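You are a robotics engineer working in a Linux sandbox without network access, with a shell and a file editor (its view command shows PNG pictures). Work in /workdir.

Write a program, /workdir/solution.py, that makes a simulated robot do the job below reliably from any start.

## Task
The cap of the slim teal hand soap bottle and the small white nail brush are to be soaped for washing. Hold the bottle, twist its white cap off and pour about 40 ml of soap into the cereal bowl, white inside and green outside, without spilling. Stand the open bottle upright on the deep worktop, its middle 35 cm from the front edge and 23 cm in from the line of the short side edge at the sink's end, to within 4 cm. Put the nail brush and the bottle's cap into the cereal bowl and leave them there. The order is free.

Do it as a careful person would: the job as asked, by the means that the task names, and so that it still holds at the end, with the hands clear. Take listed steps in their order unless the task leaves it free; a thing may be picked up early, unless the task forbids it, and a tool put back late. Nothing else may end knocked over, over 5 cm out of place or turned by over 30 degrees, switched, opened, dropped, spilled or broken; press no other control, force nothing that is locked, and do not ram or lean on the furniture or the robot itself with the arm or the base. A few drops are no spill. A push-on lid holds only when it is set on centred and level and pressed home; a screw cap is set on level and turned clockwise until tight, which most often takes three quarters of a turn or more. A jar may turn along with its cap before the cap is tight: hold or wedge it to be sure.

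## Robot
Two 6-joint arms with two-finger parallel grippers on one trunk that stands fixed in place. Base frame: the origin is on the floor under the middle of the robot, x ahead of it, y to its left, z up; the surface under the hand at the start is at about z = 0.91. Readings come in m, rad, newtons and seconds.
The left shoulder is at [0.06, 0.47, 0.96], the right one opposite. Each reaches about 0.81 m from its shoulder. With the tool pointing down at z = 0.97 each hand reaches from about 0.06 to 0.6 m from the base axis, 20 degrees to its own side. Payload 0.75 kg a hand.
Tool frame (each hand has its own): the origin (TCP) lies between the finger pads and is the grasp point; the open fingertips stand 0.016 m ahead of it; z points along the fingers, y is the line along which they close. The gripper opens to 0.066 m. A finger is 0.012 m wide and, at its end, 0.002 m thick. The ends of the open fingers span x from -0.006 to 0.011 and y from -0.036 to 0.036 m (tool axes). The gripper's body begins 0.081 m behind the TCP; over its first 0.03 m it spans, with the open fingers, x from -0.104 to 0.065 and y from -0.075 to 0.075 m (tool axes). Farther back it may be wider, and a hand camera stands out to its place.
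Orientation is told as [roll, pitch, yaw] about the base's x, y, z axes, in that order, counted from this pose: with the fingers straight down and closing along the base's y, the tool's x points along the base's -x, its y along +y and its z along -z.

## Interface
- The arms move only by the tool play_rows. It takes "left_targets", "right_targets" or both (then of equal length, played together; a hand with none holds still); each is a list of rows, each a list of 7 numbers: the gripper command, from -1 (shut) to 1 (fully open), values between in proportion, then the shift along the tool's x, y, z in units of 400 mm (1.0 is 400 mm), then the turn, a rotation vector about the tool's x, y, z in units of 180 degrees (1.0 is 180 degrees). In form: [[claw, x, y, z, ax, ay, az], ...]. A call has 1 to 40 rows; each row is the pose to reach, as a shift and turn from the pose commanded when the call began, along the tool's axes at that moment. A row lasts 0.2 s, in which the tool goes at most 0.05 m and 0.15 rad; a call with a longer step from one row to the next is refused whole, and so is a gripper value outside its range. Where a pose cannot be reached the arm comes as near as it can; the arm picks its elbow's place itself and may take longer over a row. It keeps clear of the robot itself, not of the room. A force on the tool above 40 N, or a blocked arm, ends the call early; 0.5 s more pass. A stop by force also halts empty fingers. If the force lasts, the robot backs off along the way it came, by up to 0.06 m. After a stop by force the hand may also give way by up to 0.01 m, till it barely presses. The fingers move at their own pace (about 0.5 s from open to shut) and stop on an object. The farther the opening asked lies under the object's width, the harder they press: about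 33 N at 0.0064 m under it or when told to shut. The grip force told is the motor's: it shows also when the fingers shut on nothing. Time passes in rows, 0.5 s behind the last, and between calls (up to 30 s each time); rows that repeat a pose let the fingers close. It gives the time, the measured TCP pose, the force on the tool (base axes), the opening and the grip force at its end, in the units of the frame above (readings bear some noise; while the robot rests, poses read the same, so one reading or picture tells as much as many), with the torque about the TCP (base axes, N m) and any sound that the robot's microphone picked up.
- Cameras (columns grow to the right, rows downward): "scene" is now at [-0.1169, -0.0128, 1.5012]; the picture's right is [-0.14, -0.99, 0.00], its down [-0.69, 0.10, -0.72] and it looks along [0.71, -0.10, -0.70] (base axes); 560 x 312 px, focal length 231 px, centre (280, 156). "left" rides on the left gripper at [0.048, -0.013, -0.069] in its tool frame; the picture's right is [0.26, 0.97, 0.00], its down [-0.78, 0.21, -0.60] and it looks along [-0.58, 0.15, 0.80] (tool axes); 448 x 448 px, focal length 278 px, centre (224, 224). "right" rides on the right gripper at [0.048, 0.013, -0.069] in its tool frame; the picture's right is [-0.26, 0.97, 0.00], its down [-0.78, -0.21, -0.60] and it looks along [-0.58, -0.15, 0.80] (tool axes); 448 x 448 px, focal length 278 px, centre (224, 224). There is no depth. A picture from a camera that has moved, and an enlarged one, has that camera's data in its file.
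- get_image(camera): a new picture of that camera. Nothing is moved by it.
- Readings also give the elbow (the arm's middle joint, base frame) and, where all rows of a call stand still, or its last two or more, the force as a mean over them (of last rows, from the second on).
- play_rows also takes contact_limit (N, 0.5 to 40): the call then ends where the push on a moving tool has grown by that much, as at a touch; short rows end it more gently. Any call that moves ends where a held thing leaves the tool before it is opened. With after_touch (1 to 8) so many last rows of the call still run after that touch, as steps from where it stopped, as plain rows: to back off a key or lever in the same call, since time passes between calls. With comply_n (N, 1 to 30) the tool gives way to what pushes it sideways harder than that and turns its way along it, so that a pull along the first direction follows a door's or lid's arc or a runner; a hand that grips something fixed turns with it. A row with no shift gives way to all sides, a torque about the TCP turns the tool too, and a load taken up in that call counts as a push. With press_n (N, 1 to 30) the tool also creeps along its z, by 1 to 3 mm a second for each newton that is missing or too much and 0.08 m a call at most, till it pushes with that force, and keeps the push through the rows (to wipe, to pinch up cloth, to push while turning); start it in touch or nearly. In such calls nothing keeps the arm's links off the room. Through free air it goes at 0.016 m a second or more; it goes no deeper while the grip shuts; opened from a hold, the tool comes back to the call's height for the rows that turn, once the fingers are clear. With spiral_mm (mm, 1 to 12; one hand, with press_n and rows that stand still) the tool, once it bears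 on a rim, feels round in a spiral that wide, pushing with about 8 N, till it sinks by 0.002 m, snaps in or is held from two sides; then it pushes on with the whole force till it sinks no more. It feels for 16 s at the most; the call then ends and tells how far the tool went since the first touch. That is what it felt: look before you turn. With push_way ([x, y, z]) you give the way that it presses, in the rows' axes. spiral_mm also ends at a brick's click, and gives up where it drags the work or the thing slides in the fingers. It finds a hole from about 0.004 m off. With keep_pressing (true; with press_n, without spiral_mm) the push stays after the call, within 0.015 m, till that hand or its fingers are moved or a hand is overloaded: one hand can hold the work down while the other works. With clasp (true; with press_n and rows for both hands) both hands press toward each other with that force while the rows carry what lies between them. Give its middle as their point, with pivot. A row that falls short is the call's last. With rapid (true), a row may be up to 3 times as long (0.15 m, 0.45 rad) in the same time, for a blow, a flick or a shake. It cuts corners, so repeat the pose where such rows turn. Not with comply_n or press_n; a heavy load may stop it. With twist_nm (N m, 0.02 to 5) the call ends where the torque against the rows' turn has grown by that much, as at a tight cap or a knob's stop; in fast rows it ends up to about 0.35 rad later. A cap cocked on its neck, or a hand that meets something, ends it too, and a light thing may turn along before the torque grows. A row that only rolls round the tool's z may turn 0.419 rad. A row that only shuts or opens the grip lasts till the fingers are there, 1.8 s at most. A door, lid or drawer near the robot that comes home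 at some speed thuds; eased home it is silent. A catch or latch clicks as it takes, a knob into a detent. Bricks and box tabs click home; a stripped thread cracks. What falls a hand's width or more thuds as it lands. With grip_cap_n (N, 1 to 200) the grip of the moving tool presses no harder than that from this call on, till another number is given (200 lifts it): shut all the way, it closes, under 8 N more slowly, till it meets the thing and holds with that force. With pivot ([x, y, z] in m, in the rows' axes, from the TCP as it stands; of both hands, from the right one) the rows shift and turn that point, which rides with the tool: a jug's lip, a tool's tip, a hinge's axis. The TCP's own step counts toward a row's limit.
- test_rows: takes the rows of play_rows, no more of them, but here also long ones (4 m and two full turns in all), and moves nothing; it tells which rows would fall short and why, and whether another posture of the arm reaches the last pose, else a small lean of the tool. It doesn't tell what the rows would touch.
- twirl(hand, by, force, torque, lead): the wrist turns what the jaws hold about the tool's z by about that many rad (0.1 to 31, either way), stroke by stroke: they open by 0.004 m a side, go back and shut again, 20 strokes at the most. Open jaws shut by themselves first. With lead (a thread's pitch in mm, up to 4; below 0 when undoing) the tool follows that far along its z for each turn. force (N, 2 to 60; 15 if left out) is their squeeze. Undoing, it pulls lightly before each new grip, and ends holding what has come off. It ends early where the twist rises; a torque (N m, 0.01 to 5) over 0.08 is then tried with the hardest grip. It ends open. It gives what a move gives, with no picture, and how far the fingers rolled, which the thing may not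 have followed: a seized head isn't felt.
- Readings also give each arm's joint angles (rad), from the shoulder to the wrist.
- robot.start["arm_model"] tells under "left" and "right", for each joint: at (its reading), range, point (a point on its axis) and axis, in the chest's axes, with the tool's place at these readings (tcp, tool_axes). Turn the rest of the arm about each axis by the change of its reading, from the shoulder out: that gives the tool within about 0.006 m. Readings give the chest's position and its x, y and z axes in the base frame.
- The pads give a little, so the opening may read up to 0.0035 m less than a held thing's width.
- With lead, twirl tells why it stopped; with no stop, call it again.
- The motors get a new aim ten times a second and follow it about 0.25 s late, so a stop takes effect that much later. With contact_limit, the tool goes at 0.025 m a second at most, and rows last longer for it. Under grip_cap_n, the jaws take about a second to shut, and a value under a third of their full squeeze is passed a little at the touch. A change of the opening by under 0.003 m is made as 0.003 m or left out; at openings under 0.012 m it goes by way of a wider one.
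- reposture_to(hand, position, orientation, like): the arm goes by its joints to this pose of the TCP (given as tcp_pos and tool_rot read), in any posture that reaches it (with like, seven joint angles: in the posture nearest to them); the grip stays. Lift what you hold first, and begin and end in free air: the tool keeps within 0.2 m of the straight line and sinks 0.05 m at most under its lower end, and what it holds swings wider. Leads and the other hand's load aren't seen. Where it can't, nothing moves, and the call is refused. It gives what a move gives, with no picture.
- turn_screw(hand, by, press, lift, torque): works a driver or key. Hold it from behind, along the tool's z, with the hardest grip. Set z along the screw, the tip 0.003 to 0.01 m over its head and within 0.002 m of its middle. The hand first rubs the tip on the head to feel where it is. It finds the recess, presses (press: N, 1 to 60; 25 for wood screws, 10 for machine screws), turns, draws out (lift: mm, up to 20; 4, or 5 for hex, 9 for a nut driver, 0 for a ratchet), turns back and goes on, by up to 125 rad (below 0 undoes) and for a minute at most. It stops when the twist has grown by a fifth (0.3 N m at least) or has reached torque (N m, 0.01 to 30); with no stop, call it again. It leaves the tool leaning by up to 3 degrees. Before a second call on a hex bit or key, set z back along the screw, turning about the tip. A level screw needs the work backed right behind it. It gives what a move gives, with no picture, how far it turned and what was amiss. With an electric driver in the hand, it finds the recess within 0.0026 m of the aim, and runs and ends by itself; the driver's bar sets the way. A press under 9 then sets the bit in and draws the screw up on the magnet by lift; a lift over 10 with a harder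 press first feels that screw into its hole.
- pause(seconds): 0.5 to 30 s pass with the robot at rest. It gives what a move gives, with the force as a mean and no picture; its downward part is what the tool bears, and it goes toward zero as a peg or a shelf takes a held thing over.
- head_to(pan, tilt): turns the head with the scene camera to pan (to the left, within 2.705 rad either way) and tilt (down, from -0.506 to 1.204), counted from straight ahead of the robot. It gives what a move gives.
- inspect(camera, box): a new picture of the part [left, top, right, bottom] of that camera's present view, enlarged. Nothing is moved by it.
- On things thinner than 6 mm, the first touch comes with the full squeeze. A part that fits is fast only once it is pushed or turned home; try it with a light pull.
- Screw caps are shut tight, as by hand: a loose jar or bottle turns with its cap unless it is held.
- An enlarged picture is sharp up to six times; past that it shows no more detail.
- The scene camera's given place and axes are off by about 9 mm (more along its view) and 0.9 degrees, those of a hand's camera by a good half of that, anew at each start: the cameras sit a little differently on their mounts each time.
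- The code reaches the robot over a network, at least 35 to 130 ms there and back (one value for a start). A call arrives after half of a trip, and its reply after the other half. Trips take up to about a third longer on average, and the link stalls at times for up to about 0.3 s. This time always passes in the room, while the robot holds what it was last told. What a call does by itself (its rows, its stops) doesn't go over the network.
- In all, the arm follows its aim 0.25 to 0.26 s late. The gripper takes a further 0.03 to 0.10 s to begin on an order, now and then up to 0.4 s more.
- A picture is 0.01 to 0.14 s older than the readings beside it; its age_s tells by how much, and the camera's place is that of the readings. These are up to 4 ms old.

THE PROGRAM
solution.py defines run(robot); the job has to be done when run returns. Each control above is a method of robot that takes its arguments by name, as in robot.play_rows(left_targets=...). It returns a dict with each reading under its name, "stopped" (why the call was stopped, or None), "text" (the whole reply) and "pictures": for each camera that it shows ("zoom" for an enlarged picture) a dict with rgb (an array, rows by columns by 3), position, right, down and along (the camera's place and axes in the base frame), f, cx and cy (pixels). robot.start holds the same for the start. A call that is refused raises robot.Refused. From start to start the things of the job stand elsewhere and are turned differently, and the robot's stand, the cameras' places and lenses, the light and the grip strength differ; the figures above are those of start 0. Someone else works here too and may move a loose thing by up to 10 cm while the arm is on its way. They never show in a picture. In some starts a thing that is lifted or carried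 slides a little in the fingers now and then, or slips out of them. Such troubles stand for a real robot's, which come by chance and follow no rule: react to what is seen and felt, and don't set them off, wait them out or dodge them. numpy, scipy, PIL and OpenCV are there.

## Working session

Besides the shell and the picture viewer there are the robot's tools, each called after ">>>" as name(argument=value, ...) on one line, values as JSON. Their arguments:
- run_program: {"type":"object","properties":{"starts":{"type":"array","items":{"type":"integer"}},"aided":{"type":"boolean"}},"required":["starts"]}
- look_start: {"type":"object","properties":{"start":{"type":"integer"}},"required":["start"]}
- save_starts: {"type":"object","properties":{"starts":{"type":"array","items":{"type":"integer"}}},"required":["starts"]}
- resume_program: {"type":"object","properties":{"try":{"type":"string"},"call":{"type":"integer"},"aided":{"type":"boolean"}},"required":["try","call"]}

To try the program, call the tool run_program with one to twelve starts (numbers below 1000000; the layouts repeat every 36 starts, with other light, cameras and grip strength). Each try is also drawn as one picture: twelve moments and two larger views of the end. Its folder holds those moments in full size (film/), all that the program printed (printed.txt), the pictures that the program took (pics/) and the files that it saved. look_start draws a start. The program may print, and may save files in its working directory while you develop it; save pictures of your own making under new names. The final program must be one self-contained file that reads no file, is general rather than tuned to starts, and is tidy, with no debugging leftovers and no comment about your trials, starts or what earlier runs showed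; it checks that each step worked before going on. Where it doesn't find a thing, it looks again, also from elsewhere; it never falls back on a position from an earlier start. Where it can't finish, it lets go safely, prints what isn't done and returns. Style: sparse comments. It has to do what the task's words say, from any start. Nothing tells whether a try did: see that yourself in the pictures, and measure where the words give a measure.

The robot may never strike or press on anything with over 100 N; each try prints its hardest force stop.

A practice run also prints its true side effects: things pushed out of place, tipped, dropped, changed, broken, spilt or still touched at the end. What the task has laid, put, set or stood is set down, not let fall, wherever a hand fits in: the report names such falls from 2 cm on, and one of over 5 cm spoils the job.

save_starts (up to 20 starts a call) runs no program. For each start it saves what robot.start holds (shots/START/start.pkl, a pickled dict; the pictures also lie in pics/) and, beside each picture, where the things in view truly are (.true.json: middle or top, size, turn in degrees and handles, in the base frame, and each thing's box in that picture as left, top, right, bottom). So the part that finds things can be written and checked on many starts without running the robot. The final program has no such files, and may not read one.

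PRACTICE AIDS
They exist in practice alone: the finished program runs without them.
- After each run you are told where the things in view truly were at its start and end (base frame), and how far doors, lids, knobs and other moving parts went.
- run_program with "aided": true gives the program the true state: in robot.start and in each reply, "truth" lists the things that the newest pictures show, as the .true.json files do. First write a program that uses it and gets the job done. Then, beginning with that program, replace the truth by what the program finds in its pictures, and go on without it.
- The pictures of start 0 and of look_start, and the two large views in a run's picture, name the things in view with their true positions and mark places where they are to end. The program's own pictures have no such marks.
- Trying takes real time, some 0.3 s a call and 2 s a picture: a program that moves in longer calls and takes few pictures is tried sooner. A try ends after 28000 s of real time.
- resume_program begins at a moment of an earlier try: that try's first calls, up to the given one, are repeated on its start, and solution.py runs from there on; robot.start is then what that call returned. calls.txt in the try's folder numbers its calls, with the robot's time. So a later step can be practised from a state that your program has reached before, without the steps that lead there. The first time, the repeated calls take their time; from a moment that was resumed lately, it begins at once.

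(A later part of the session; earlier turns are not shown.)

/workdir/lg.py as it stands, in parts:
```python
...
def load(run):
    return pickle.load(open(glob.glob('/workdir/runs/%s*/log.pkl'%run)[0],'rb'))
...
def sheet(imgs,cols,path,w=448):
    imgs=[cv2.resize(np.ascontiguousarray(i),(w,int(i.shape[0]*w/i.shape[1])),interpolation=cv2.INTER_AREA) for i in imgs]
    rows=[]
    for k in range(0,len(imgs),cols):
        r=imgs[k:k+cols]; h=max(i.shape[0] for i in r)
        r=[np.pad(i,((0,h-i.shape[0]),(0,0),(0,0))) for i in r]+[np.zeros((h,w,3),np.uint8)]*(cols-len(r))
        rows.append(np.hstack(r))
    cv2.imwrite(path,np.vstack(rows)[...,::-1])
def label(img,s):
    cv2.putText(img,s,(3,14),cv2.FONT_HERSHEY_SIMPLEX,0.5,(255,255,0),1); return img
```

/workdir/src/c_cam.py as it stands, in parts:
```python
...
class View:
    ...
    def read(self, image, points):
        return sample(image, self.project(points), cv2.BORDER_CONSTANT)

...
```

>>> run_program(starts=[0,7,14], aided=true)

```text
start 0: the program ran to its end; ended at 414 s after 301 calls; force stops 0; side effects: none; picture: runs/021_start0/film.png
truly, at the start (base frame, m): hand soap bottle middle [0.559, 0.026, 0.991], turned -150.0 degrees; cereal bowl middle [0.348, -0.146, 0.944], turned -174.0 degrees; deep worktop top [0.64, 0.42, 0.91], turned -90.0 degrees; nail brush middle [0.459, 0.239, 0.929], turned -154.0 degrees; lid middle [0.559, 0.026, 1.068], turned -150.0 degrees; scrubbing brush middle [0.37, 0.443, 0.952], turned -90.0 degrees; mug middle [0.37, 0.582, 0.957], turned -90.0 degrees; mug middle [0.37, 0.732, 0.957], turned -90.0 degrees; potato middle [0.585, 0.335, 0.939], turned -70.0 degrees; side plate middle [0.613, 0.59, 0.92], turned -90.0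 degrees; spoon middle [0.605, 0.447, 0.919], turned -10.0 degrees; cucumber end middle [0.575, 0.235, 0.933], turned -90.0 degrees; potato middle [0.66, 0.315, 0.939], turned -20.0 degrees
truly, at the end (base frame, m): hand soap bottle middle [0.604, 0.001, 0.991], turned -123.0 degrees; cereal bowl middle [0.348, -0.146, 0.944], turned -174.0 degrees; deep worktop top [0.64, 0.42, 0.91], turned -90.0 degrees; nail brush middle [0.335, -0.151, 0.946], turned 105.0 degrees; lid middle [0.365, -0.143, 0.925], turned 138.0 degrees; scrubbing brush middle [0.37, 0.443, 0.952], turned -90.0 degrees; mug middle [0.37, 0.582, 0.957], turned -90.0 degrees; mug middle [0.37, 0.732, 0.957], turned -90.0 degrees; potato middle [0.585, 0.335, 0.939], turned -70.0 degrees; side plate middle [0.613, 0.59, 0.92], turned -90.0 degrees; spoon middle [0.605, 0.447, 0.919], turned -10.0 degrees; cucumber end middle [0.575, 0.235, 0.933], turned -90.0 degrees; potato middle [0.66, 0.315, 0.939], turned -20.0 degrees
truly, parts that move: cutlery drawer slides from 0 (shut) to 420 (open) mm: 0 at the start, 0 to 0 on the way, 0 at the end; kettle lid turns from 0 (shut) to 82 (open) degrees: -0 at the start, -0 to -0 on the way, -0 at the end; kettle switch turns from 0 (shut) to 14 (open) degrees: 0 at the start, 0 to 0 on the way, 0 at the end; towel drawer slides from 0 (shut) to 420 (open) mm: 0 at the start, 0 to 0 on the way, 0 at the end
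17] yaw -176.0 tilt 0 meant [0.312 0.145 0.91 ]
[227 282.9]    spot cap head OK score 0.85 share 0.85 shift [ 6. -1.] err [-2. -3.] yaw 0
[227 282.9] > pick cap right 
[232 297.9]    spot cap hand OK score 0.93 share 0.66 shift [1. 3.] err [-1.  0.] yaw 0
[236 301.3]    spot cap hand OK score 0.96 share 0.70 shift [1. 1.] err [-1.  1.] yaw 0
[239 305.0]    shut right 0.0241 lag [-3.  1.  1.] [ 1. -0. -1.]
[243 310.4]    held cap off (tool axes) [-0.  0. -1.] tilt true/own 14 14 w 0.0238
[243 310.4]    rim hand True share 0.87 err [-0.  0.] yaw 0
[249 318.6]    left cap [0.356, -0.144, 0.925] yaw 139.0 tilt 0 meant [ 0.358 -0.146  0.932]
[249 318.6] > sink nail brush
[250 318.6]    spot bowl head OK score 0.83 share 1.00 shift [-2. -2.] err [-2. -1.] yaw 0
[251 318.6]    spot bottle head no score 0.76 share 0.87 shift [-4. -4.] err [-5. -3.] yaw -1
[253 318.6]    spot bottle head no score 0.39 share 0.35 shift [45.  3.] err [-57.  -3.] yaw 32
[254 318.6]    spot nail brush head OK score 0.70 share 0.84 shift [-0. -0.] err [ 0. -3.] yaw 0
[254 318.6] > pick nail brush left 
[259 336.1]    spot nail brush hand OK score 0.69 share 0.62 shift [-5.  1.] err [-5. -2.] yaw 1
[262 338.6]    spot nail brush hand OK score 0.33 share 0.61 shift [-1.  0.] err [-5. -2.] yaw 1
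[264 341.5]    shut left 0.0269 lag [ 1.  0. -0.] [-2. -0.  1.]
[265 342.7] > set_aside nail brush  
[265 342.7] > put_down nail brush 0.69
[273 361.6]    MOVED nail brush [0.459, 0.239, 0.929] -> [0.354, 0.145, 0.929] yaw -154.0 45.0 tilt 0
[273 361.6]    spot nail brush head OK score 0.78 share 0.76 shift [ 7. -3.] err [ 0. -3.] yaw -0
[273 361.6] > pick nail brush right 
[278 376.0]    spot nail brush hand OK score 0.83 share 0.64 shift [-1.  4.] err [-1.  2.] yaw 1
[282 379.4]    spot nail brush hand OK score 0.85 share 0.54 shift [2. 3.] err [1. 5.] yaw 4
[287 385.4]    shut right 0.0266 lag [-1.  0.  1.] [1. 1. 3.]
[292 401.4]    held nail brush off (tool axes) [-10.   1.   1.] tilt true/own 17 29 w 0.0266
[292 401.4]    rim hand True share 0.80 err [-1.  1.] yaw 0
[298 409.6]    left nail brush [0.335, -0.151, 0.946] yaw 105.0 tilt 23 meant [ 0.339 -0.155  0.936]
[298 409.6]    MOVED cap [0.356, -0.144, 0.925] -> [0.365, -0.143, 0.925] yaw 139.0 138.0 tilt 0
[301 413.6] END poured 49.698486328125 goal [0.602 0.    0.91 ] {'hand soap bottle': ([0.604, 0.001, 0.991], 0), 'cereal bowl': ([0.348, -0.146, 0.944], 0), 'nail brush': ([0.335, -0.151, 0.946], 23), 'lid': ([0.365, -0.143, 0.925], 0)}

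start 7: the program ran to its end; ended at 1713 s after 1070 calls; force stops 0; side effects: hand soap is still touched; hand soap/cap is still touched; picture: runs/021_start7/film.png
truly, at the start (base frame, m): hand soap bottle middle [0.603, -0.003, 0.991], turned 128.0 degrees; cereal bowl middle [0.407, -0.131, 0.944], turned 61.0 degrees; deep worktop top [0.69, 0.37, 0.91], turned -90.0 degrees; nail brush middle [0.401, 0.132, 0.929], turned -46.0 degrees; lid middle [0.603, -0.003, 1.068], turned 128.0 degrees; mug middle [0.42, 0.532, 0.957], turned -90.0 degrees; scrubbing brush middle [0.42, 0.393, 0.952], turned -90.0 degrees; mug middle [0.42, 0.682, 0.957], turned -90.0 degrees; side plate middle [0.663, 0.54, 0.92], turned -90.0 degrees; potato middle [0.635, 0.285, 0.939], turned -70.0 degrees
truly, at the end (base frame, m): hand soap bottle middle [0.476, 0.469, 1.251], turned -178.0 degrees; cereal bowl middle [0.407, -0.131, 0.944], turned 61.0 degrees; deep worktop top [0.69, 0.37, 0.91], turned -90.0 degrees; nail brush middle [0.401, 0.132, 0.929], turned -46.0 degrees; lid middle [0.299, -0.473, 1.149], turned -153.0 degrees; mug middle [0.42, 0.532, 0.957], turned -90.0 degrees; scrubbing brush middle [0.42, 0.393, 0.952], turned -90.0 degrees; mug middle [0.42, 0.682, 0.957], turned -90.0 degrees; side plate middle [0.663, 0.54, 0.92], turned -90.0 degrees; potato middle [0.635, 0.285, 0.939], turned -70.0 degrees; spoon middle [0.655, 0.397, 0.919], turned -10.0 degrees; potato middle [0.71, 0.265, 0.939], turned -20.0 degrees; cucumber end middle [0.625, 0.185, 0.933], turned -90.0 degrees
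truly, parts that move: cutlery drawer slides from 0 (shut) to 420 (open) mm: 0 at the start, 0 to 0 on the way, 0 at the end; kettle lid turns from 0 (shut) to 82 (open) degrees: -0 at the start, -0 to -0 on the way, -0 at the end
-26.   0.  -6.] tilt true/own 96 96 w 0.0291
[984 1571.0]    gauge 12.4 tilt 96.4 rim 0.87
[987 1573.1]    gauge 12.4 tilt 97.3 rim 0.88
[990 1575.3]    gauge 12.4 tilt 98.2 rim 0.86
[995 1585.7]    held bottle off (tool axes) [-20.  -7.  -4.] tilt true/own 2 1 w 0.0291
[995 1585.7]    gauge 12.4 tilt 0.7 rim 0.76
[995 1585.7] > pour
[999 1592.9]    held bottle off (tool axes) [-18.  -1. -10.] tilt true/own 3 0 w 0.0291
[999 1592.9]    spot bowl head OK score 0.99 share 1.00 shift [-1.  1.] err [7. 1.] yaw 0
[1008 1611.2]    held bottle off (tool axes) [-27.   1.  -6.] tilt true/own 96 96 w 0.0291
[1008 1611.2]    gauge 12.4 tilt 95.9 rim 0.86
[1011 1613.3]    gauge 12.4 tilt 96.8 rim 0.88
[1014 1615.4]    gauge 12.4 tilt 98.1 rim 0.87
[1019 1626.0]    held bottle off (tool axes) [-20.  -7.  -3.] tilt true/own 2 1 w 0.0291
[1019 1626.0]    gauge 12.5 tilt 1.0 rim 0.76
[1019 1626.0] > pour
[1023 1633.2]    held bottle off (tool axes) [-19.  -1. -11.] tilt true/own 3 0 w 0.0291
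[1023 1633.2]    spot bowl head OK score 0.99 share 1.00 shift [-1.  1.] err [7. 1.] yaw 0
[1031 1650.9]    held bottle off (tool axes) [-27.   1.  -6.] tilt true/own 96 96 w 0.0291
[1031 1650.9]    gauge 12.4 tilt 95.9 rim 0.87
[1034 1653.0]    gauge 12.4 tilt 97.0 rim 0.87
[1037 1655.3]    gauge 12.4 tilt 98.2 rim 0.87
[1042 1665.8]    held bottle off (tool axes) [-20.  -8.  -4.] tilt true/own 3 1 w 0.0291
[1042 1665.8]    gauge 12.5 tilt 0.7 rim 0.76
[1042 1665.8] > pour
[1046 1672.9]    held bottle off (tool axes) [-18.  -1. -11.] tilt true/own 3 0 w 0.0291
[1046 1672.9]    spot bowl head OK score 0.99 share 1.00 shift [-1.  1.] err [7. 1.] yaw 0
[1054 1690.5]    held bottle off (tool axes) [-28.   1.  -5.] tilt true/own 96 96 w 0.0291
[1054 1690.5]    gauge 12.4 tilt 96.4 rim 0.86
[1057 1692.8]    gauge 12.4 tilt 97.4 rim 0.88
[1060 1694.9]    gauge 12.4 tilt 98.4 rim 0.87
[1065 1705.4]    held bottle off (tool axes) [-21.  -8.  -4.] tilt true/own 3 1 w 0.0291
[1065 1705.4]    gauge 12.4 tilt 0.7 rim 0.76
Not done: pouring the soap
Not done: standing the bottle in its place
Not done: putting the cap in the bowl
Not done: putting the nail brush in the bowl
[1069 1712.7]    held bottle off (tool axes) [-19.  -1. -10.] tilt true/own 3 0 w 0.0291
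[1070 1712.7] END poured 12.431809902191162 goal [ 0.66 -0.05  0.91] {'hand soap bottle': ([0.476, 0.469, 1.251], 3), 'cereal bowl': ([0.407, -0.131, 0.944], 0), 'nail brush': ([0.401, 0.132, 0.929], 0), 'lid': ([0.299, -0.473, 1.149], 21)}

start 14: the program ran to its end; ended at 397 s after 311 calls; force stops 0; side effects: none; picture: runs/021_start14/film.png
truly, at the start (base frame, m): hand soap bottle middle [0.563, 0.072, 0.991], turned 7.0 degrees; cereal bowl middle [0.372, -0.108, 0.944], turned -83.0 degrees; deep worktop top [0.69, 0.47, 0.91], turned -90.0 degrees; nail brush middle [0.615, 0.127, 0.929], turned 173.0 degrees; lid middle [0.563, 0.072, 1.068], turned 7.0 degrees
truly, at the end (base frame, m): hand soap bottle middle [0.654, 0.048, 0.991], turned -14.0 degrees; cereal bowl middle [0.372, -0.108, 0.944], turned -83.0 degrees; deep worktop top [0.69, 0.47, 0.91], turned -90.0 degrees; nail brush middle [0.357, -0.114, 0.938], turned 109.0 degrees; scrubbing brush middle [0.42, 0.493, 0.952], turned -90.0 degrees; mug middle [0.42, 0.632, 0.957], turned -90.0 degrees; mug middle [0.42, 0.782, 0.957], turned -90.0 degrees; potato middle [0.635, 0.385, 0.939], turned -70.0 degrees; cucumber end middle [0.625, 0.285, 0.933], turned -90.0 degrees; spoon middle [0.655, 0.497, 0.919], turned -10.0 degrees
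truly, parts that move: cutlery drawer slides from 0 (shut) to 420 (open) mm: 0 at the start, 0 to 0 on the way, 0 at the end; kettle lid turns from 0 (shut) to 82 (open) degrees: -0 at the start, -0 to -0 on the way, -0 at the end; towel drawer slides from 0 (shut) to 420 (open) mm: 0 at the start, 0 to 0 on the way, 0 at the end
ottle head OK score 0.56 share 0.63 shift [2. 2.] err [3. 0.] yaw 2
[240 273.0]    spot nail brush head OK score 0.69 share 0.80 shift [0. 0.] err [8. 1.] yaw -1
[240 273.0] > pick nail brush left 
[244 285.2]    spot nail brush hand OK score 0.74 share 0.68 shift [-3. -3.] err [ 5. -2.] yaw 2
[249 288.9]    spot nail brush hand OK score 0.65 share 0.56 shift [-1.  1.] err [ 4. -1.] yaw 2
[253 293.6]    shut left 0.0268 lag [ 0.  0. -0.] [-0. -2.  3.]
[254 294.7] > set_aside nail brush  
[254 294.7] > put_down nail brush 0.66
[262 314.5]    MOVED nail brush [0.615, 0.127, 0.929] -> [0.364, 0.119, 0.929] yaw 173.0 43.0 tilt 0
[262 314.5]    spot nail brush head OK score 0.78 share 0.80 shift [ 5. -3.] err [ 6. -0.] yaw 0
[262 314.5] > pick nail brush right 
[267 329.9]    spot nail brush hand OK score 0.84 share 0.72 shift [-3.  1.] err [3. 1.] yaw 1
[271 332.8]    spot nail brush hand OK score 0.88 share 0.57 shift [-0. -1.] err [3. 1.] yaw 2
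[276 338.3]    shut right 0.0268 lag [-1.  1.  2.] [ 0. -0. -2.]
[281 353.6]    held nail brush off (tool axes) [ 4. -3. -2.] tilt true/own 28 29 w 0.0268
[281 353.6]    rim hand True share 0.73 err [ 2. -0.] yaw 0
[287 360.9]    left nail brush [0.356, -0.114, 0.939] yaw 109.0 tilt 79 meant [ 0.366 -0.118  0.936]
[287 360.9]    MOVED cap [0.385, -0.108, 0.925] -> [0.393, -0.107, 0.925] yaw 19.0 5.0 tilt 0
[287 360.9] > stand_bottle
[288 360.9]    spot bowl head OK score 0.79 share 0.97 shift [ 1. -1.] err [ 3. -1.] yaw 0
[289 360.9]    spot bottle head OK score 0.59 share 0.73 shift [-0. -0.] err [ 2. -0.] yaw 2
[289 360.9] > pick bottle left 
[292 368.2]    spot bottle hand OK score 0.45 share 0.94 shift [ 0. -2.] err [ 3. -2.] yaw -2
[296 374.5]    spot bottle head OK score 0.56 share 0.63 shift [0. 2.] err [3. 0.] yaw 2
[298 376.4]    spot bottle head no score 0.41 share 0.42 shift [0. 2.] err [3. 1.] yaw 2
[299 376.4]    spot bottle hand OK score 0.38 share 0.75 shift [2. 2.] err [5. 0.] yaw -3
[301 379.6]    shut left 0.0282 lag [ 1.  1. -2.] [-2. -0.  1.]
[302 380.8] > put_down bottle 1.00
[309 396.4]    MOVED bottle [0.47, 0.334, 0.991] -> [0.654, 0.048, 0.991] yaw 45.0 -14.0 tilt 0
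[309 396.4]    spot bottle head OK score 0.80 share 0.93 shift [ 4. -1.] err [ 5. -1.] yaw -3
[311 396.4] END poured 75.12406158447266 goal [0.655 0.047 0.91 ] {'hand soap bottle': ([0.654, 0.048, 0.991], 0), 'cereal bowl': ([0.372, -0.108, 0.944], 0), 'nail brush': ([0.357, -0.114, 0.938], 81), 'lid': ([0.393, -0.107, 0.925], 0)}
```

```bash
cd /workdir; tail -n +16 runs/021_start0/printed.txt | cut -c1-150 | head -100
```

```text
[ 56  77.3]    spot bottle head OK score 0.53 share 0.61 shift [-4. -4.] err [-6. -3.] yaw -0
[ 59  81.5]    shut right 0.0283 lag [-0.  1.  1.] [ 0.  0. -1.]
[ 69  98.7]    held bottle off (tool axes) [-1. -2. -3.] tilt true/own 11 11 w 0.028
[ 69  98.7]    cap shift [ 3.9 -4.6  1.8] share 1.00 err [-0. -5. -0.]
[ 72 101.6]    cap shift [ 1.2  0.1 -0.3] share 1.00 err [ 1. -5. -2.]
[ 75 106.1]    shut left 0.0252 lag [-1. -0.  1.] [-0. -1.  3.]
[ 80 116.0]    shut left 0.0255 lag [-0. -0.  1.] [-1. -1.  4.]
[ 85 125.9]    shut left 0.0249 lag [-1.  1.  0.] [-1. -1.  6.]
[ 88 132.0] > pour
[ 91 140.3]    held bottle off (tool axes) [ 5. -2. -4.] tilt true/own 4 0 w 0.0269
[ 91 140.3]    held cap off (tool axes) [-6.  3.  0.] tilt true/own 17 17 w 0.0249
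[ 91 140.3]    spot bowl head OK score 0.92 share 1.00 shift [-1.  0.] err [-2. -1.] yaw 0
[ 98 153.0]    held bottle off (tool axes) [11. -2. -8.] tilt true/own 56 56 w 0.0249
[ 98 153.0]    gauge 0.0 tilt 55.9 rim 0.94
[101 155.4]    gauge 0.0 tilt 57.2 rim 0.96
[104 157.8]    gauge 0.0 tilt 58.8 rim 0.98
[107 160.2]    gauge 0.0 tilt 60.1 rim 0.99
[110 162.7]    gauge 0.0 tilt 61.8 rim 0.98
[113 165.0]    gauge 0.0 tilt 63.4 rim 0.98
[116 167.3]    gauge 0.0 tilt 65.1 rim 0.97
[119 169.7]    gauge 0.0 tilt 66.1 rim 0.98
[122 172.0]    gauge 0.0 tilt 67.9 rim 0.97
[125 174.3]    gauge 0.0 tilt 69.3 rim 0.98
[128 176.6]    gauge 0.0 tilt 70.9 rim 0.99
[131 178.9]    gauge 0.0 tilt 72.4 rim 0.99
[134 181.4]    held bottle off (tool axes) [ 17.  -0. -13.] tilt true/own 72 74 w 0.0232
[134 181.4]    gauge 0.0 tilt 73.9 rim 0.99
[137 183.8]    gauge 0.0 tilt 75.3 rim 0.98
[140 186.2]    gauge 0.0 tilt 77.0 rim 0.98
[143 188.5]    gauge 0.0 tilt 78.2 rim 0.99
[146 190.9]    gauge 0.0 tilt 79.7 rim 1.00
[149 193.2]    gauge 0.0 tilt 81.5 rim 1.00
[152 195.5]    gauge 0.0 tilt 83.0 rim 0.99
[155 197.8]    gauge 0.0 tilt 84.5 rim 0.98
[158 200.2]    gauge 0.0 tilt 85.8 rim 0.99
[161 202.5]    gauge 0.0 tilt 87.3 rim 0.99
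[164 205.0]    gauge 5.5 tilt 89.1 rim 0.98
[167 207.4]    gauge 11.9 tilt 90.1 rim 0.99
[169 208.9]    gauge 10.0 tilt 90.3 rim 1.00
[172 211.2]    gauge 10.0 tilt 91.1 rim 1.00
[175 213.6]    gauge 10.0 tilt 92.5 rim 1.00
[178 215.9]    gauge 10.0 tilt 93.2 rim 1.00
[181 218.3]    gauge 10.0 tilt 94.0 rim 1.00
[184 220.6]    gauge 10.0 tilt 95.2 rim 1.00
[187 223.0]    gauge 16.1 tilt 96.3 rim 0.95
[189 224.5]    gauge 31.9 tilt 96.3 rim 0.98
[194 235.5]    gauge 49.7 tilt 0.5 rim 0.81
[194 235.5] > stand_bottle
[195 235.5]    spot bowl head OK score 0.71 share 0.83 shift [-1.  0.] err [-2. -1.] yaw 0
[196 235.5]    spot nail brush head OK score 0.70 share 0.84 shift [0. 0.] err [ 0. -3.] yaw 0
[196 235.5] > put_down bottle 1.00
[201 247.5] !! play_rows None ["right hand out of reach, approached as far as the arm can: row 1 (row 1: the arm can't take that pose from this postur
[206 256.2]    left bottle [0.604, 0.001, 0.991] yaw -123.0 tilt 0 meant [0.602 0.    0.91 ]
[206 256.2]    spot bottle head no score 0.74 share 0.86 shift [-3. -2.] err [-5. -3.] yaw -0
[208 256.2]    spot bottle head no score 0.38 share 0.35 shift [48.  3.] err [-55.  -3.] yaw 11
[210 256.2]    spot bottle head no score 0.38 share 0.34 shift [44.  3.] err [-59.  -3.] yaw 32
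[212 261.9]    spot bottle hand OK score 0.39 share 0.91 shift [1. 7.] err [-1.  1.] yaw 3
[212 261.9] > sink cap
[213 261.9]    spot bowl head OK score 0.96 share 1.00 shift [-0. -0.] err [-2. -1.] yaw 0
[214 261.9]    spot bottle head no score 0.77 share 0.86 shift [-4. -4.] err [-5. -3.] yaw -0
[216 261.9]    spot bottle head no score 0.39 share 0.35 shift [45.  3.] err [-57.  -3.] yaw 12
[217 261.9]    spot nail brush head OK score 0.70 share 0.84 shift [-0. -0.] err [ 0. -3.] yaw 0
[217 261.9] > set_aside cap  
[217 261.9] > put_down cap 0.28
[227 282.9]    left cap [0.32, 0.147, 0.917] yaw -176.0 tilt 0 meant [0.312 0.145 0.91 ]
[227 282.9]    spot cap head OK score 0.85 share 0.85 shift [ 6. -1.] err [-2. -3.] yaw 0
[227 282.9] > pick cap right 
[232 297.9]    spot cap hand OK score 0.93 share 0.66 shift [1. 3.] err [-1.  0.] yaw 0
[236 301.3]    spot cap hand OK score 0.96 share 0.70 shift [1. 1.] err [-1.  1.] yaw 0
[239 305.0]    shut right 0.0241 lag [-3.  1.  1.] [ 1. -0. -1.]
[243 310.4]    held cap off (tool axes) [-0.  0. -1.] tilt true/own 14 14 w 0.0238
[243 310.4]    rim hand True share 0.87 err [-0.  0.] yaw 0
[249 318.6]    left cap [0.356, -0.144, 0.925] yaw 139.0 tilt 0 meant [ 0.358 -0.146  0.932]
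[249 318.6] > sink nail brush
[250 318.6]    spot bowl head OK score 0.83 share 1.00 shift [-2. -2.] err [-2. -1.] yaw 0
[251 318.6]    spot bottle head no score 0.76 share 0.87 shift [-4. -4.] err [-5. -3.] yaw -1
[253 318.6]    spot bottle head no score 0.39 share 0.35 shift [45.  3.] err [-57.  -3.] yaw 32
[254 318.6]    spot nail brush head OK score 0.70 share 0.84 shift [-0. -0.] err [ 0. -3.] yaw 0
[254 318.6] > pick nail brush left 
[259 336.1]    spot nail brush hand OK score 0.69 share 0.62 shift [-5.  1.] err [-5. -2.] yaw 1
[262 338.6]    spot nail brush hand OK score 0.33 share 0.61 shift [-1.  0.] err [-5. -2.] yaw 1
[264 341.5]    shut left 0.0269 lag [ 1.  0. -0.] [-2. -0.  1.]
[265 342.7] > set_aside nail brush  
[265 342.7] > put_down nail brush 0.69
[273 361.6]    MOVED nail brush [0.459, 0.239, 0.929] -> [0.354, 0.145, 0.929] yaw -154.0 45.0 tilt 0
[273 361.6]    spot nail brush head OK score 0.78 share 0.76 shift [ 7. -3.] err [ 0. -3.] yaw -0
[273 361.6] > pick nail brush right 
[278 376.0]    spot nail brush hand OK score 0.83 share 0.64 shift [-1.  4.] err [-1.  2.] yaw 1
[282 379.4]    spot nail brush hand OK score 0.85 share 0.54 shift [2. 3.] err [1. 5.] yaw 4
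[287 385.4]    shut right 0.0266 lag [-1.  0.  1.] [1. 1. 3.]
[292 401.4]    held nail brush off (tool axes) [-10.   1.   1.] tilt true/own 17 29 w 0.0266
[292 401.4]    rim hand True share 0.80 err [-1.  1.] yaw 0
[298 409.6]    left nail brush [0.335, -0.151, 0.946] yaw 105.0 tilt 23 meant [ 0.339 -0.155  0.936]
[298 409.6]    MOVED cap [0.356, -0.144, 0.925] -> [0.365, -0.143, 0.925] yaw 139.0 138.0 tilt 0
[301 413.6] END poured 49.698486328125 goal [0.602 0.    0.91 ] {'hand soap bottle': ([0.604, 0.001, 0.991], 0), 'cereal bowl': ([0.348, -0.146, 0.944
```

```bash
cd /workdir && for d in runs/019_start0 runs/020_start0 runs/021_start0 runs/021_start14 runs/021_start7; do stat -c '%y %n' $d/solution.py $d/printed.txt $d/log.pkl $d/pics/000_scene.png $d/film.png $(ls $d/pics/*.png | tail -1) 2>/dev/null| cut -c12-19,36-; done; du -sh runs; df -h . | tail -1; grep -v gauge runs/021_start7/printed.txt | head -60 | cut -c1-140 | tail -48
```

```text
04:37:13 runs/019_start0/solution.py
04:41:17 runs/019_start0/printed.txt
04:41:17 runs/019_start0/log.pkl
00:00:00 runs/019_start0/pics/000_scene.png
00:00:00 runs/019_start0/film.png
00:00:00 runs/019_start0/pics/110_scene.png
04:43:13 runs/020_start0/solution.py
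04:46:05 runs/020_start0/printed.txt
00:00:00 runs/020_start0/film.png
00:00:00 runs/020_start0/pics/110_scene.png
04:48:00 runs/021_start0/solution.py
05:15:54 runs/021_start0/printed.txt
05:15:54 runs/021_start0/log.pkl
00:00:00 runs/021_start0/pics/000_scene.png
00:00:00 runs/021_start0/film.png
00:00:00 runs/021_start0/pics/340_scene.png
04:48:04 runs/021_start14/solution.py
05:20:44 runs/021_start14/printed.txt
05:20:44 runs/021_start14/log.pkl
00:00:00 runs/021_start14/pics/000_scene.png
00:00:00 runs/021_start14/film.png
00:00:00 runs/021_start14/pics/350_scene.png
04:48:05 runs/021_start7/solution.py
06:50:49 runs/021_start7/printed.txt
06:50:49 runs/021_start7/log.pkl
00:00:00 runs/021_start7/pics/000_scene.png
00:00:00 runs/021_start7/film.png
00:00:00 runs/021_start7/pics/993_zoom.png
800M	runs
/dev/vda        252G  2.7G   79G   4% /
[ 47  61.1] > pick bottle left 
[ 50  68.2]    spot bottle hand OK score 0.65 share 0.98 shift [-1. -2.] err [8. 1.] yaw -5
[ 54  73.5]    spot bottle head OK score 0.87 share 0.89 shift [2. 2.] err [9. 2.] yaw -6
[ 57  76.2]    spot bottle head OK score 0.84 share 0.88 shift [1. 2.] err [9. 2.] yaw -3
[ 62  81.5]    shut left 0.0289 lag [-1.  0. -6.] [-1. -1.  1.]
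[ 70  95.5]    held bottle off (tool axes) [-5. -7. -4.] tilt true/own 34 34 w 0.0289
[ 70  95.5]    cap shift [2.3 2.3 5.1] share 1.00 err [-5. -3. -2.]
[ 74  98.5]    cap shift [ 0.5 -0.4  0.2] share 1.00 err [-5. -4. -1.]
[ 79 104.7]    shut right 0.0252 lag [-1.  0.  1.] [-1.  1. -1.]
[ 83 113.2]    shut right 0.0255 lag [-1.  1.  2.] [-1.  1.  1.]
[ 88 122.6]    shut right 0.025 lag [-1.  1.  3.] [-0.  1. -1.]
[ 91 128.6] > pour
[ 94 140.2]    held bottle off (tool axes) [ -4.  -1. -10.] tilt true/own 2 1 w 0.0286
[ 94 140.2]    held cap off (tool axes) [12. -1. -4.] tilt true/own 21 17 w 0.025
[ 94 140.2]    spot bowl head OK score 0.91 share 0.93 shift [-0.  0.] err [8. 1.] yaw 0
[101 153.2]    held bottle off (tool axes) [-12.  -4.  -4.] tilt true/own 55 56 w 0.0286
[146 184.9]    held bottle off (tool axes) [-13.  -1.  -4.] tilt true/own 78 79 w 0.0286
[207 234.9]    held bottle off (tool axes) [-7. -7. -2.] tilt true/own 3 1 w 0.0281
[207 234.9] > pour
[211 242.1]    held bottle off (tool axes) [ -4.  -1. -10.] tilt true/own 2 0 w 0.0281
[211 242.1]    spot bowl head OK score 0.99 share 1.00 shift [-1.  1.] err [7. 1.] yaw 0
[219 259.8]    held bottle off (tool axes) [-14.   1.  -4.] tilt true/own 95 96 w 0.0281
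[230 274.5]    held bottle off (tool axes) [-7. -7. -3.] tilt true/own 2 1 w 0.0281
[230 274.5] > pour
[234 281.7]    held bottle off (tool axes) [ -6.  -1. -10.] tilt true/own 1 0 w 0.0281
[234 281.7]    spot bowl head OK score 0.99 share 1.00 shift [-1.  1.] err [7. 1.] yaw 0
[242 299.3]    held bottle off (tool axes) [-13.   1.  -5.] tilt true/own 95 96 w 0.0281
[253 313.9]    held bottle off (tool axes) [-7. -7. -2.] tilt true/own 2 1 w 0.0281
[253 313.9] > pour
[257 321.3]    held bottle off (tool axes) [-6. -1. -9.] tilt true/own 1 0 w 0.0281
[257 321.3]    spot bowl head OK score 0.99 share 1.00 shift [-1.  1.] err [7. 1.] yaw 0
[265 338.8]    held bottle off (tool axes) [-14.   1.  -4.] tilt true/own 95 96 w 0.0281
[276 353.4]    held bottle off (tool axes) [-8. -8. -2.] tilt true/own 2 1 w 0.0281
[276 353.4] > pour
[280 360.6]    held bottle off (tool axes) [ -6.  -1. -10.] tilt true/own 1 0 w 0.0281
[280 360.6]    spot bowl head OK score 0.99 share 1.00 shift [-1.  1.] err [7. 1.] yaw 0
[288 378.0]    held bottle off (tool axes) [-14.   1.  -5.] tilt true/own 95 96 w 0.0281
[299 392.6]    held bottle off (tool axes) [-7. -7. -2.] tilt true/own 2 1 w 0.0281
[299 392.6] > pour
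[303 399.9]    held bottle off (tool axes) [ -7.  -1. -10.] tilt true/own 1 0 w 0.0281
[303 399.9]    spot bowl head OK score 0.99 share 1.00 shift [-1.  1.] err [7. 1.] yaw 0
[311 417.3]    held bottle off (tool axes) [-15.   1.  -5.] tilt true/own 95 96 w 0.0281
[322 432.0]    held bottle off (tool axes) [-8. -7. -3.] tilt true/own 2 1 w 0.0281
[322 432.0] > pour
[326 439.3]    held bottle off (tool axes) [-7. -1. -9.] tilt true/own 1 0 w 0.0281
[326 439.3]    spot bowl head OK score 0.99 share 1.00 shift [-1.  1.] err [7. 1.] yaw 0
[336 458.4]    held bottle off (tool axes) [-16.   0.  -5.] tilt true/own 96 96 w 0.0281
[347 473.0]    held bottle off (tool axes) [-9. -8. -2.] tilt true/own 2 1 w 0.0281
```

```bash
cd /workdir && for s in 7 14; do grep gauge runs/021_start$s/printed.txt | head -48 | awk '{printf "%s:%s@%s ", $1,$(NF-4),$(NF-2)}'; echo; done; python3 - <<'E'
from lg import *
out=[]
for run,ns in (('021_start0',(161,164,167,172,184,187,189,194)),('021_start7',None),('021_start14',None)):
    L=[e for e in load(run) if e['kind']=='rim' and not e['close']]
    if ns: L=[e for e in L if e['n'] in ns]
    elif run.endswith('7'): L=[L[i] for i in (14,18,20,22,25,28,31,35)]
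    else:
        L=[e for e in L if e['n']<215]; L=[L[i] for i in np.linspace(12,len(L)-1,8).astype(int)]
    out+=[label(e['rgb'][:,100:460].copy(),run[4:]+' '+str(e['n'])) for e in L]
sheet(out,6,'v/a.png',290)
E
```

```text
[101:0.0@56.4 [104:0.0@57.4 [107:0.0@59.1 [110:0.0@60.8 [113:0.0@62.1 [116:0.0@63.6 [119:0.0@65.3 [122:0.0@66.5 [125:0.0@68.1 [128:0.0@69.7 [131:0.0@71.1 [134:0.0@72.5 [137:0.0@74.2 [140:0.0@75.6 [143:0.0@77.1 [146:0.0@78.8 [149:0.0@80.2 [152:0.0@81.7 [155:1.4@83.0 [158:5.2@84.1 [161:10.1@84.9 [163:10.9@84.9 [166:12.1@85.9 [169:12.2@87.0 [172:12.3@88.0 [175:12.4@88.9 [178:12.4@90.4 [181:12.4@91.3 [184:12.3@92.3 [187:12.3@93.3 [190:12.3@94.4 [193:12.3@95.3 [196:12.3@96.4 [199:12.3@97.2 [202:12.2@98.4 [207:12.4@0.8 [219:12.3@95.9 [222:12.3@96.8 [225:12.2@98.0 [230:12.5@0.5 [242:12.2@96.4 [245:12.3@97.2 [248:12.3@98.5 [253:12.4@0.9 [265:12.2@96.0 [268:12.3@97.2 [271:12.3@98.3 [276:12.4@0.9 
[104:0.0@56.3 [107:0.0@57.6 [110:0.0@59.0 [113:0.0@60.6 [116:0.0@62.1 [119:0.0@63.4 [122:0.0@65.2 [125:0.0@66.6 [128:0.0@68.3 [131:0.0@69.7 [134:0.0@70.9 [137:0.0@72.3 [140:0.0@74.1 [143:0.0@75.7 [146:0.0@77.0 [149:0.0@78.5 [152:0.1@80.0 [155:3.8@81.5 [158:8.6@82.6 [161:12.6@83.5 [164:15.1@84.8 [167:23.8@85.7 [169:25.5@85.7 [171:25.5@85.7 [174:25.5@85.9 [177:25.6@86.7 [180:25.6@87.1 [183:25.6@87.9 [186:25.7@88.4 [189:25.6@89.0 [192:25.6@89.7 [195:25.6@90.1 [198:25.3@91.0 [201:12.5@91.5 [204:74.4@92.4 [209:75.1@0.4 
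```

View /workdir/v/a.png

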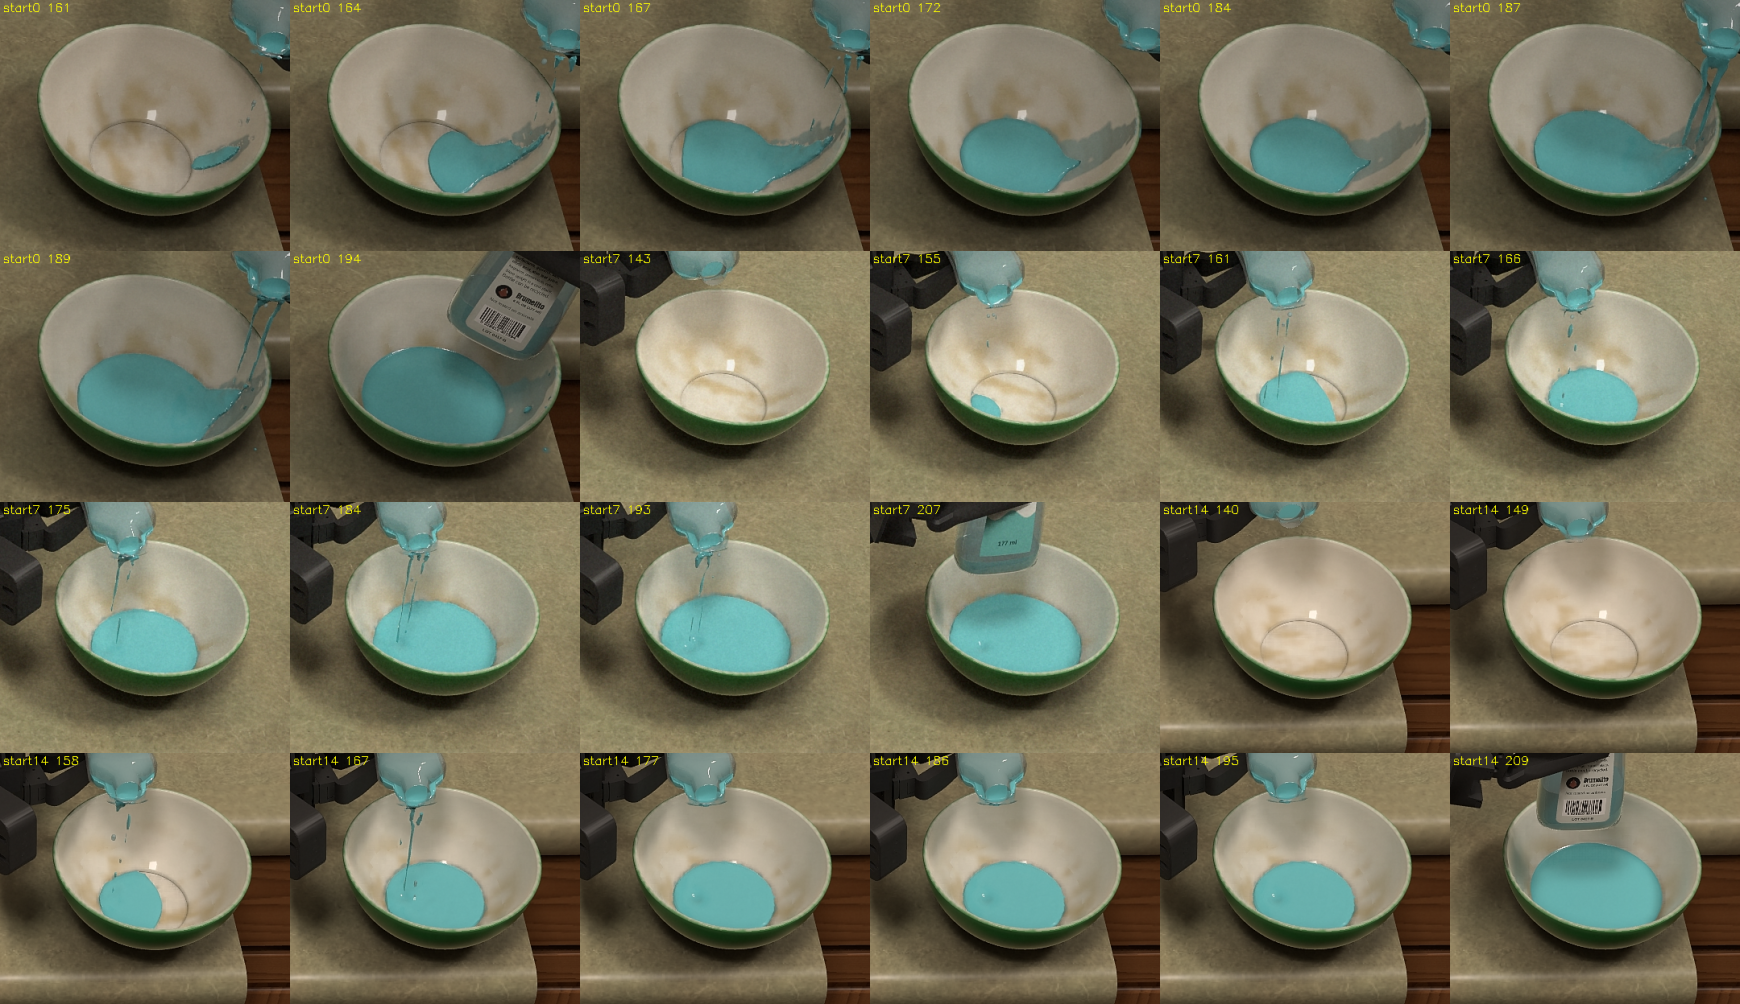

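```bash
cd /workdir && python3 - <<'E'
from lg import *
import re
for run in ('021_start0','021_start14','021_start7'):
    own={int(m[1]):(float(m[2]),float(m[3]),float(m[4])) for m in re.finditer(r'\[ *(\d+) +([\d.]+)\] +gauge ([\d.]+) tilt ([\d.]+)',open(f'runs/{run}/printed.txt').read())}
    print(run)
    for e in load(run):
        if e['kind']=='rim' and e['n'] in own and own[e['n']][2]>78 and e['n']<210:
            t=e['truth']['hand soap bottle']; print(e['n'],own[e['n']],t['tilt'],t['centre'],t['yaw'])
print(t)
E
```

```text
021_start0
143 (188.5, 0.0, 78.2) 77 [0.409, -0.221, 1.042] -103.0
146 (190.9, 0.0, 79.7) 78 [0.41, -0.222, 1.04] -103.0
149 (193.2, 0.0, 81.5) 80 [0.41, -0.223, 1.038] -103.0
152 (195.5, 0.0, 83.0) 81 [0.41, -0.223, 1.037] -103.0
155 (197.8, 0.0, 84.5) 83 [0.41, -0.223, 1.037] -103.0
158 (200.2, 0.0, 85.8) 84 [0.41, -0.222, 1.04] -102.0
161 (202.5, 0.0, 87.3) 86 [0.411, -0.222, 1.043] -102.0
164 (205.0, 5.5, 89.1) 87 [0.412, -0.223, 1.048] -103.0
167 (207.4, 11.9, 90.1) 88 [0.412, -0.222, 1.049] -102.0
169 (208.9, 10.0, 90.3) 88 [0.412, -0.222, 1.05] -102.0
172 (211.2, 10.0, 91.1) 89 [0.412, -0.222, 1.052] -102.0
175 (213.6, 10.0, 92.5) 91 [0.412, -0.222, 1.055] -102.0
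178 (215.9, 10.0, 93.2) 91 [0.412, -0.222, 1.057] -102.0
181 (218.3, 10.0, 94.0) 92 [0.412, -0.221, 1.057] -102.0
184 (220.6, 10.0, 95.2) 93 [0.412, -0.221, 1.059] -102.0
187 (223.0, 16.1, 96.3) 94 [0.412, -0.221, 1.06] -102.0
189 (224.5, 31.9, 96.3) 94 [0.412, -0.221, 1.061] -102.0
021_start14
149 (186.4, 0.0, 78.5) 79 [0.445, -0.08, 1.045] -87.0
152 (188.5, 0.1, 80.0) 81 [0.445, -0.08, 1.043] -87.0
155 (190.6, 3.8, 81.5) 82 [0.447, -0.08, 1.041] -87.0
158 (192.7, 8.6, 82.6) 83 [0.446, -0.08, 1.04] -87.0
161 (194.7, 12.6, 83.5) 84 [0.446, -0.08, 1.039] -87.0
164 (196.8, 15.1, 84.8) 85 [0.447, -0.08, 1.04] -87.0
167 (198.8, 23.8, 85.7) 86 [0.447, -0.08, 1.04] -87.0
169 (200.2, 25.5, 85.7) 86 [0.447, -0.08, 1.04] -87.0
171 (201.5, 25.5, 85.7) 86 [0.447, -0.08, 1.04] -87.0
174 (203.5, 25.5, 85.9) 86 [0.447, -0.08, 1.041] -87.0
177 (205.6, 25.6, 86.7) 87 [0.448, -0.08, 1.042] -87.0
180 (207.7, 25.6, 87.1) 88 [0.448, -0.08, 1.042] -87.0
183 (209.7, 25.6, 87.9) 88 [0.448, -0.08, 1.043] -87.0
186 (211.8, 25.7, 88.4) 89 [0.448, -0.08, 1.045] -87.0
189 (213.9, 25.6, 89.0) 90 [0.448, -0.08, 1.047] -87.0
192 (215.9, 25.6, 89.7) 90 [0.448, -0.08, 1.048] -87.0
195 (218.0, 25.6, 90.1) 91 [0.448, -0.08, 1.049] -87.0
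198 (220.4, 25.3, 91.0) 92 [0.448, -0.08, 1.05] -87.0
201 (222.4, 12.5, 91.5) 92 [0.448, -0.08, 1.051] -87.0
204 (224.5, 74.4, 92.4) 93 [0.448, -0.08, 1.053] -87.0
021_start7
146 (184.9, 0.0, 78.8) 78 [0.474, -0.097, 1.046] 98.0
149 (187.0, 0.0, 80.2) 79 [0.474, -0.097, 1.043] 98.0
152 (189.1, 0.0, 81.7) 80 [0.474, -0.097, 1.04] 98.0
155 (191.2, 1.4, 83.0) 82 [0.474, -0.096, 1.036] 97.0
158 (193.3, 5.2, 84.1) 83 [0.474, -0.096, 1.035] 97.0
161 (195.4, 10.1, 84.9) 84 [0.475, -0.096, 1.036] 97.0
163 (196.8, 10.9, 84.9) 84 [0.475, -0.096, 1.036] 97.0
166 (198.9, 12.1, 85.9) 85 [0.474, -0.097, 1.037] 97.0
169 (201.0, 12.2, 87.0) 86 [0.475, -0.097, 1.04] 97.0
172 (203.1, 12.3, 88.0) 87 [0.475, -0.097, 1.042] 97.0
175 (205.2, 12.4, 88.9) 88 [0.475, -0.097, 1.044] 97.0
178 (207.3, 12.4, 90.4) 89 [0.476, -0.097, 1.046] 97.0
181 (209.5, 12.4, 91.3) 90 [0.476, -0.097, 1.049] 96.0
184 (211.6, 12.3, 92.3) 91 [0.476, -0.097, 1.05] 97.0
187 (213.7, 12.3, 93.3) 92 [0.476, -0.097, 1.052] 96.0
190 (215.8, 12.3, 94.4) 93 [0.477, -0.097, 1.054] 96.0
193 (217.9, 12.3, 95.3) 94 [0.476, -0.097, 1.055] 96.0
196 (220.0, 12.3, 96.4) 95 [0.476, -0.097, 1.057] 96.0
199 (222.1, 12.3, 97.2) 96 [0.475, -0.097, 1.059] 96.0
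202 (224.3, 12.2, 98.4) 97 [0.475, -0.097, 1.06] 96.0
{'name': 'hand soap bottle', 'centre': [0.475, -0.097, 1.06], 'size': [0.06, 0.033, 0.162], 'yaw': 96.0, 'tilt': 97, 'foot_top_z': [1.03, 1.09]}
```

```bash
cd /workdir && for r in 006_start0 007_start0 008_start0 009_start0 013_start3; do echo == $r; wc -l runs/$r/printed.txt; grep -n -i "tilt\|pour\|ml" runs/$r/solution.py | head -8 | cut -c1-170; done; python3 - <<'E'
from lg import *
out=[]
L=[e for e in load('021_start14') if e['kind']=='rim' and e['n'] in (149,152,158,167,171,177,186,195,198,201,204)]
out+=[label(cv2.resize(e['rgb'][0:200,170:370].copy(),None,fx=2,fy=2,interpolation=cv2.INTER_CUBIC),str(e['n'])) for e in L]
sheet(out,6,'v/a.png',300)
E
```

```text
== 006_start0
6 runs/006_start0/printed.txt
223:        if t: s+=f"\n  {n} {t['centre']} {t['yaw']} {t['tilt']} {({k:v for k,v in t.items() if k not in ('name','centre','yaw','tilt','size','foot_top_z')})}"
== 007_start0
28 runs/007_start0/printed.txt
223:        if t: s+=f"\n  {n} {t['centre']} {t['yaw']} {t['tilt']} {({k:v for k,v in t.items() if k not in ('name','centre','yaw','tilt','size','foot_top_z')})}"
237:        print(tag,'t',A.state['time_s'],'p',A.pose('left').p,'q7',A.joints('left')[5],'w',A.width('left'),'Mz',A.state['left_moment'][2],'F',A.force('left'),'lid',t['
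== 008_start0
23 runs/008_start0/printed.txt
223:        if t: s+=f"\n  {n} {t['centre']} {t['yaw']} {t['tilt']} {({k:v for k,v in t.items() if k not in ('name','centre','yaw','tilt','size','foot_top_z')})}"
251:        b=truth(A,'hand soap bottle');print(d,A.state['time_s'],b['centre'],b['tilt'],np.round(A.pose('right').p-at(t,h).p,4),np.round(np.degrees(np.arccos((A.pose('r
== 009_start0
13 runs/009_start0/printed.txt
223:        if t: s+=f"\n  {n} {t['centre']} {t['yaw']} {t['tilt']} {({k:v for k,v in t.items() if k not in ('name','centre','yaw','tilt','size','foot_top_z')})}"
245:        b=truth(A,'hand soap bottle');print(tag,A.state['time_s'],b['centre'],b['yaw'],b['tilt'])
252:        b=truth(A,'hand soap bottle');print(d,A.state['time_s'],b['centre'],b['tilt'])
== 013_start3
7 runs/013_start3/printed.txt
```

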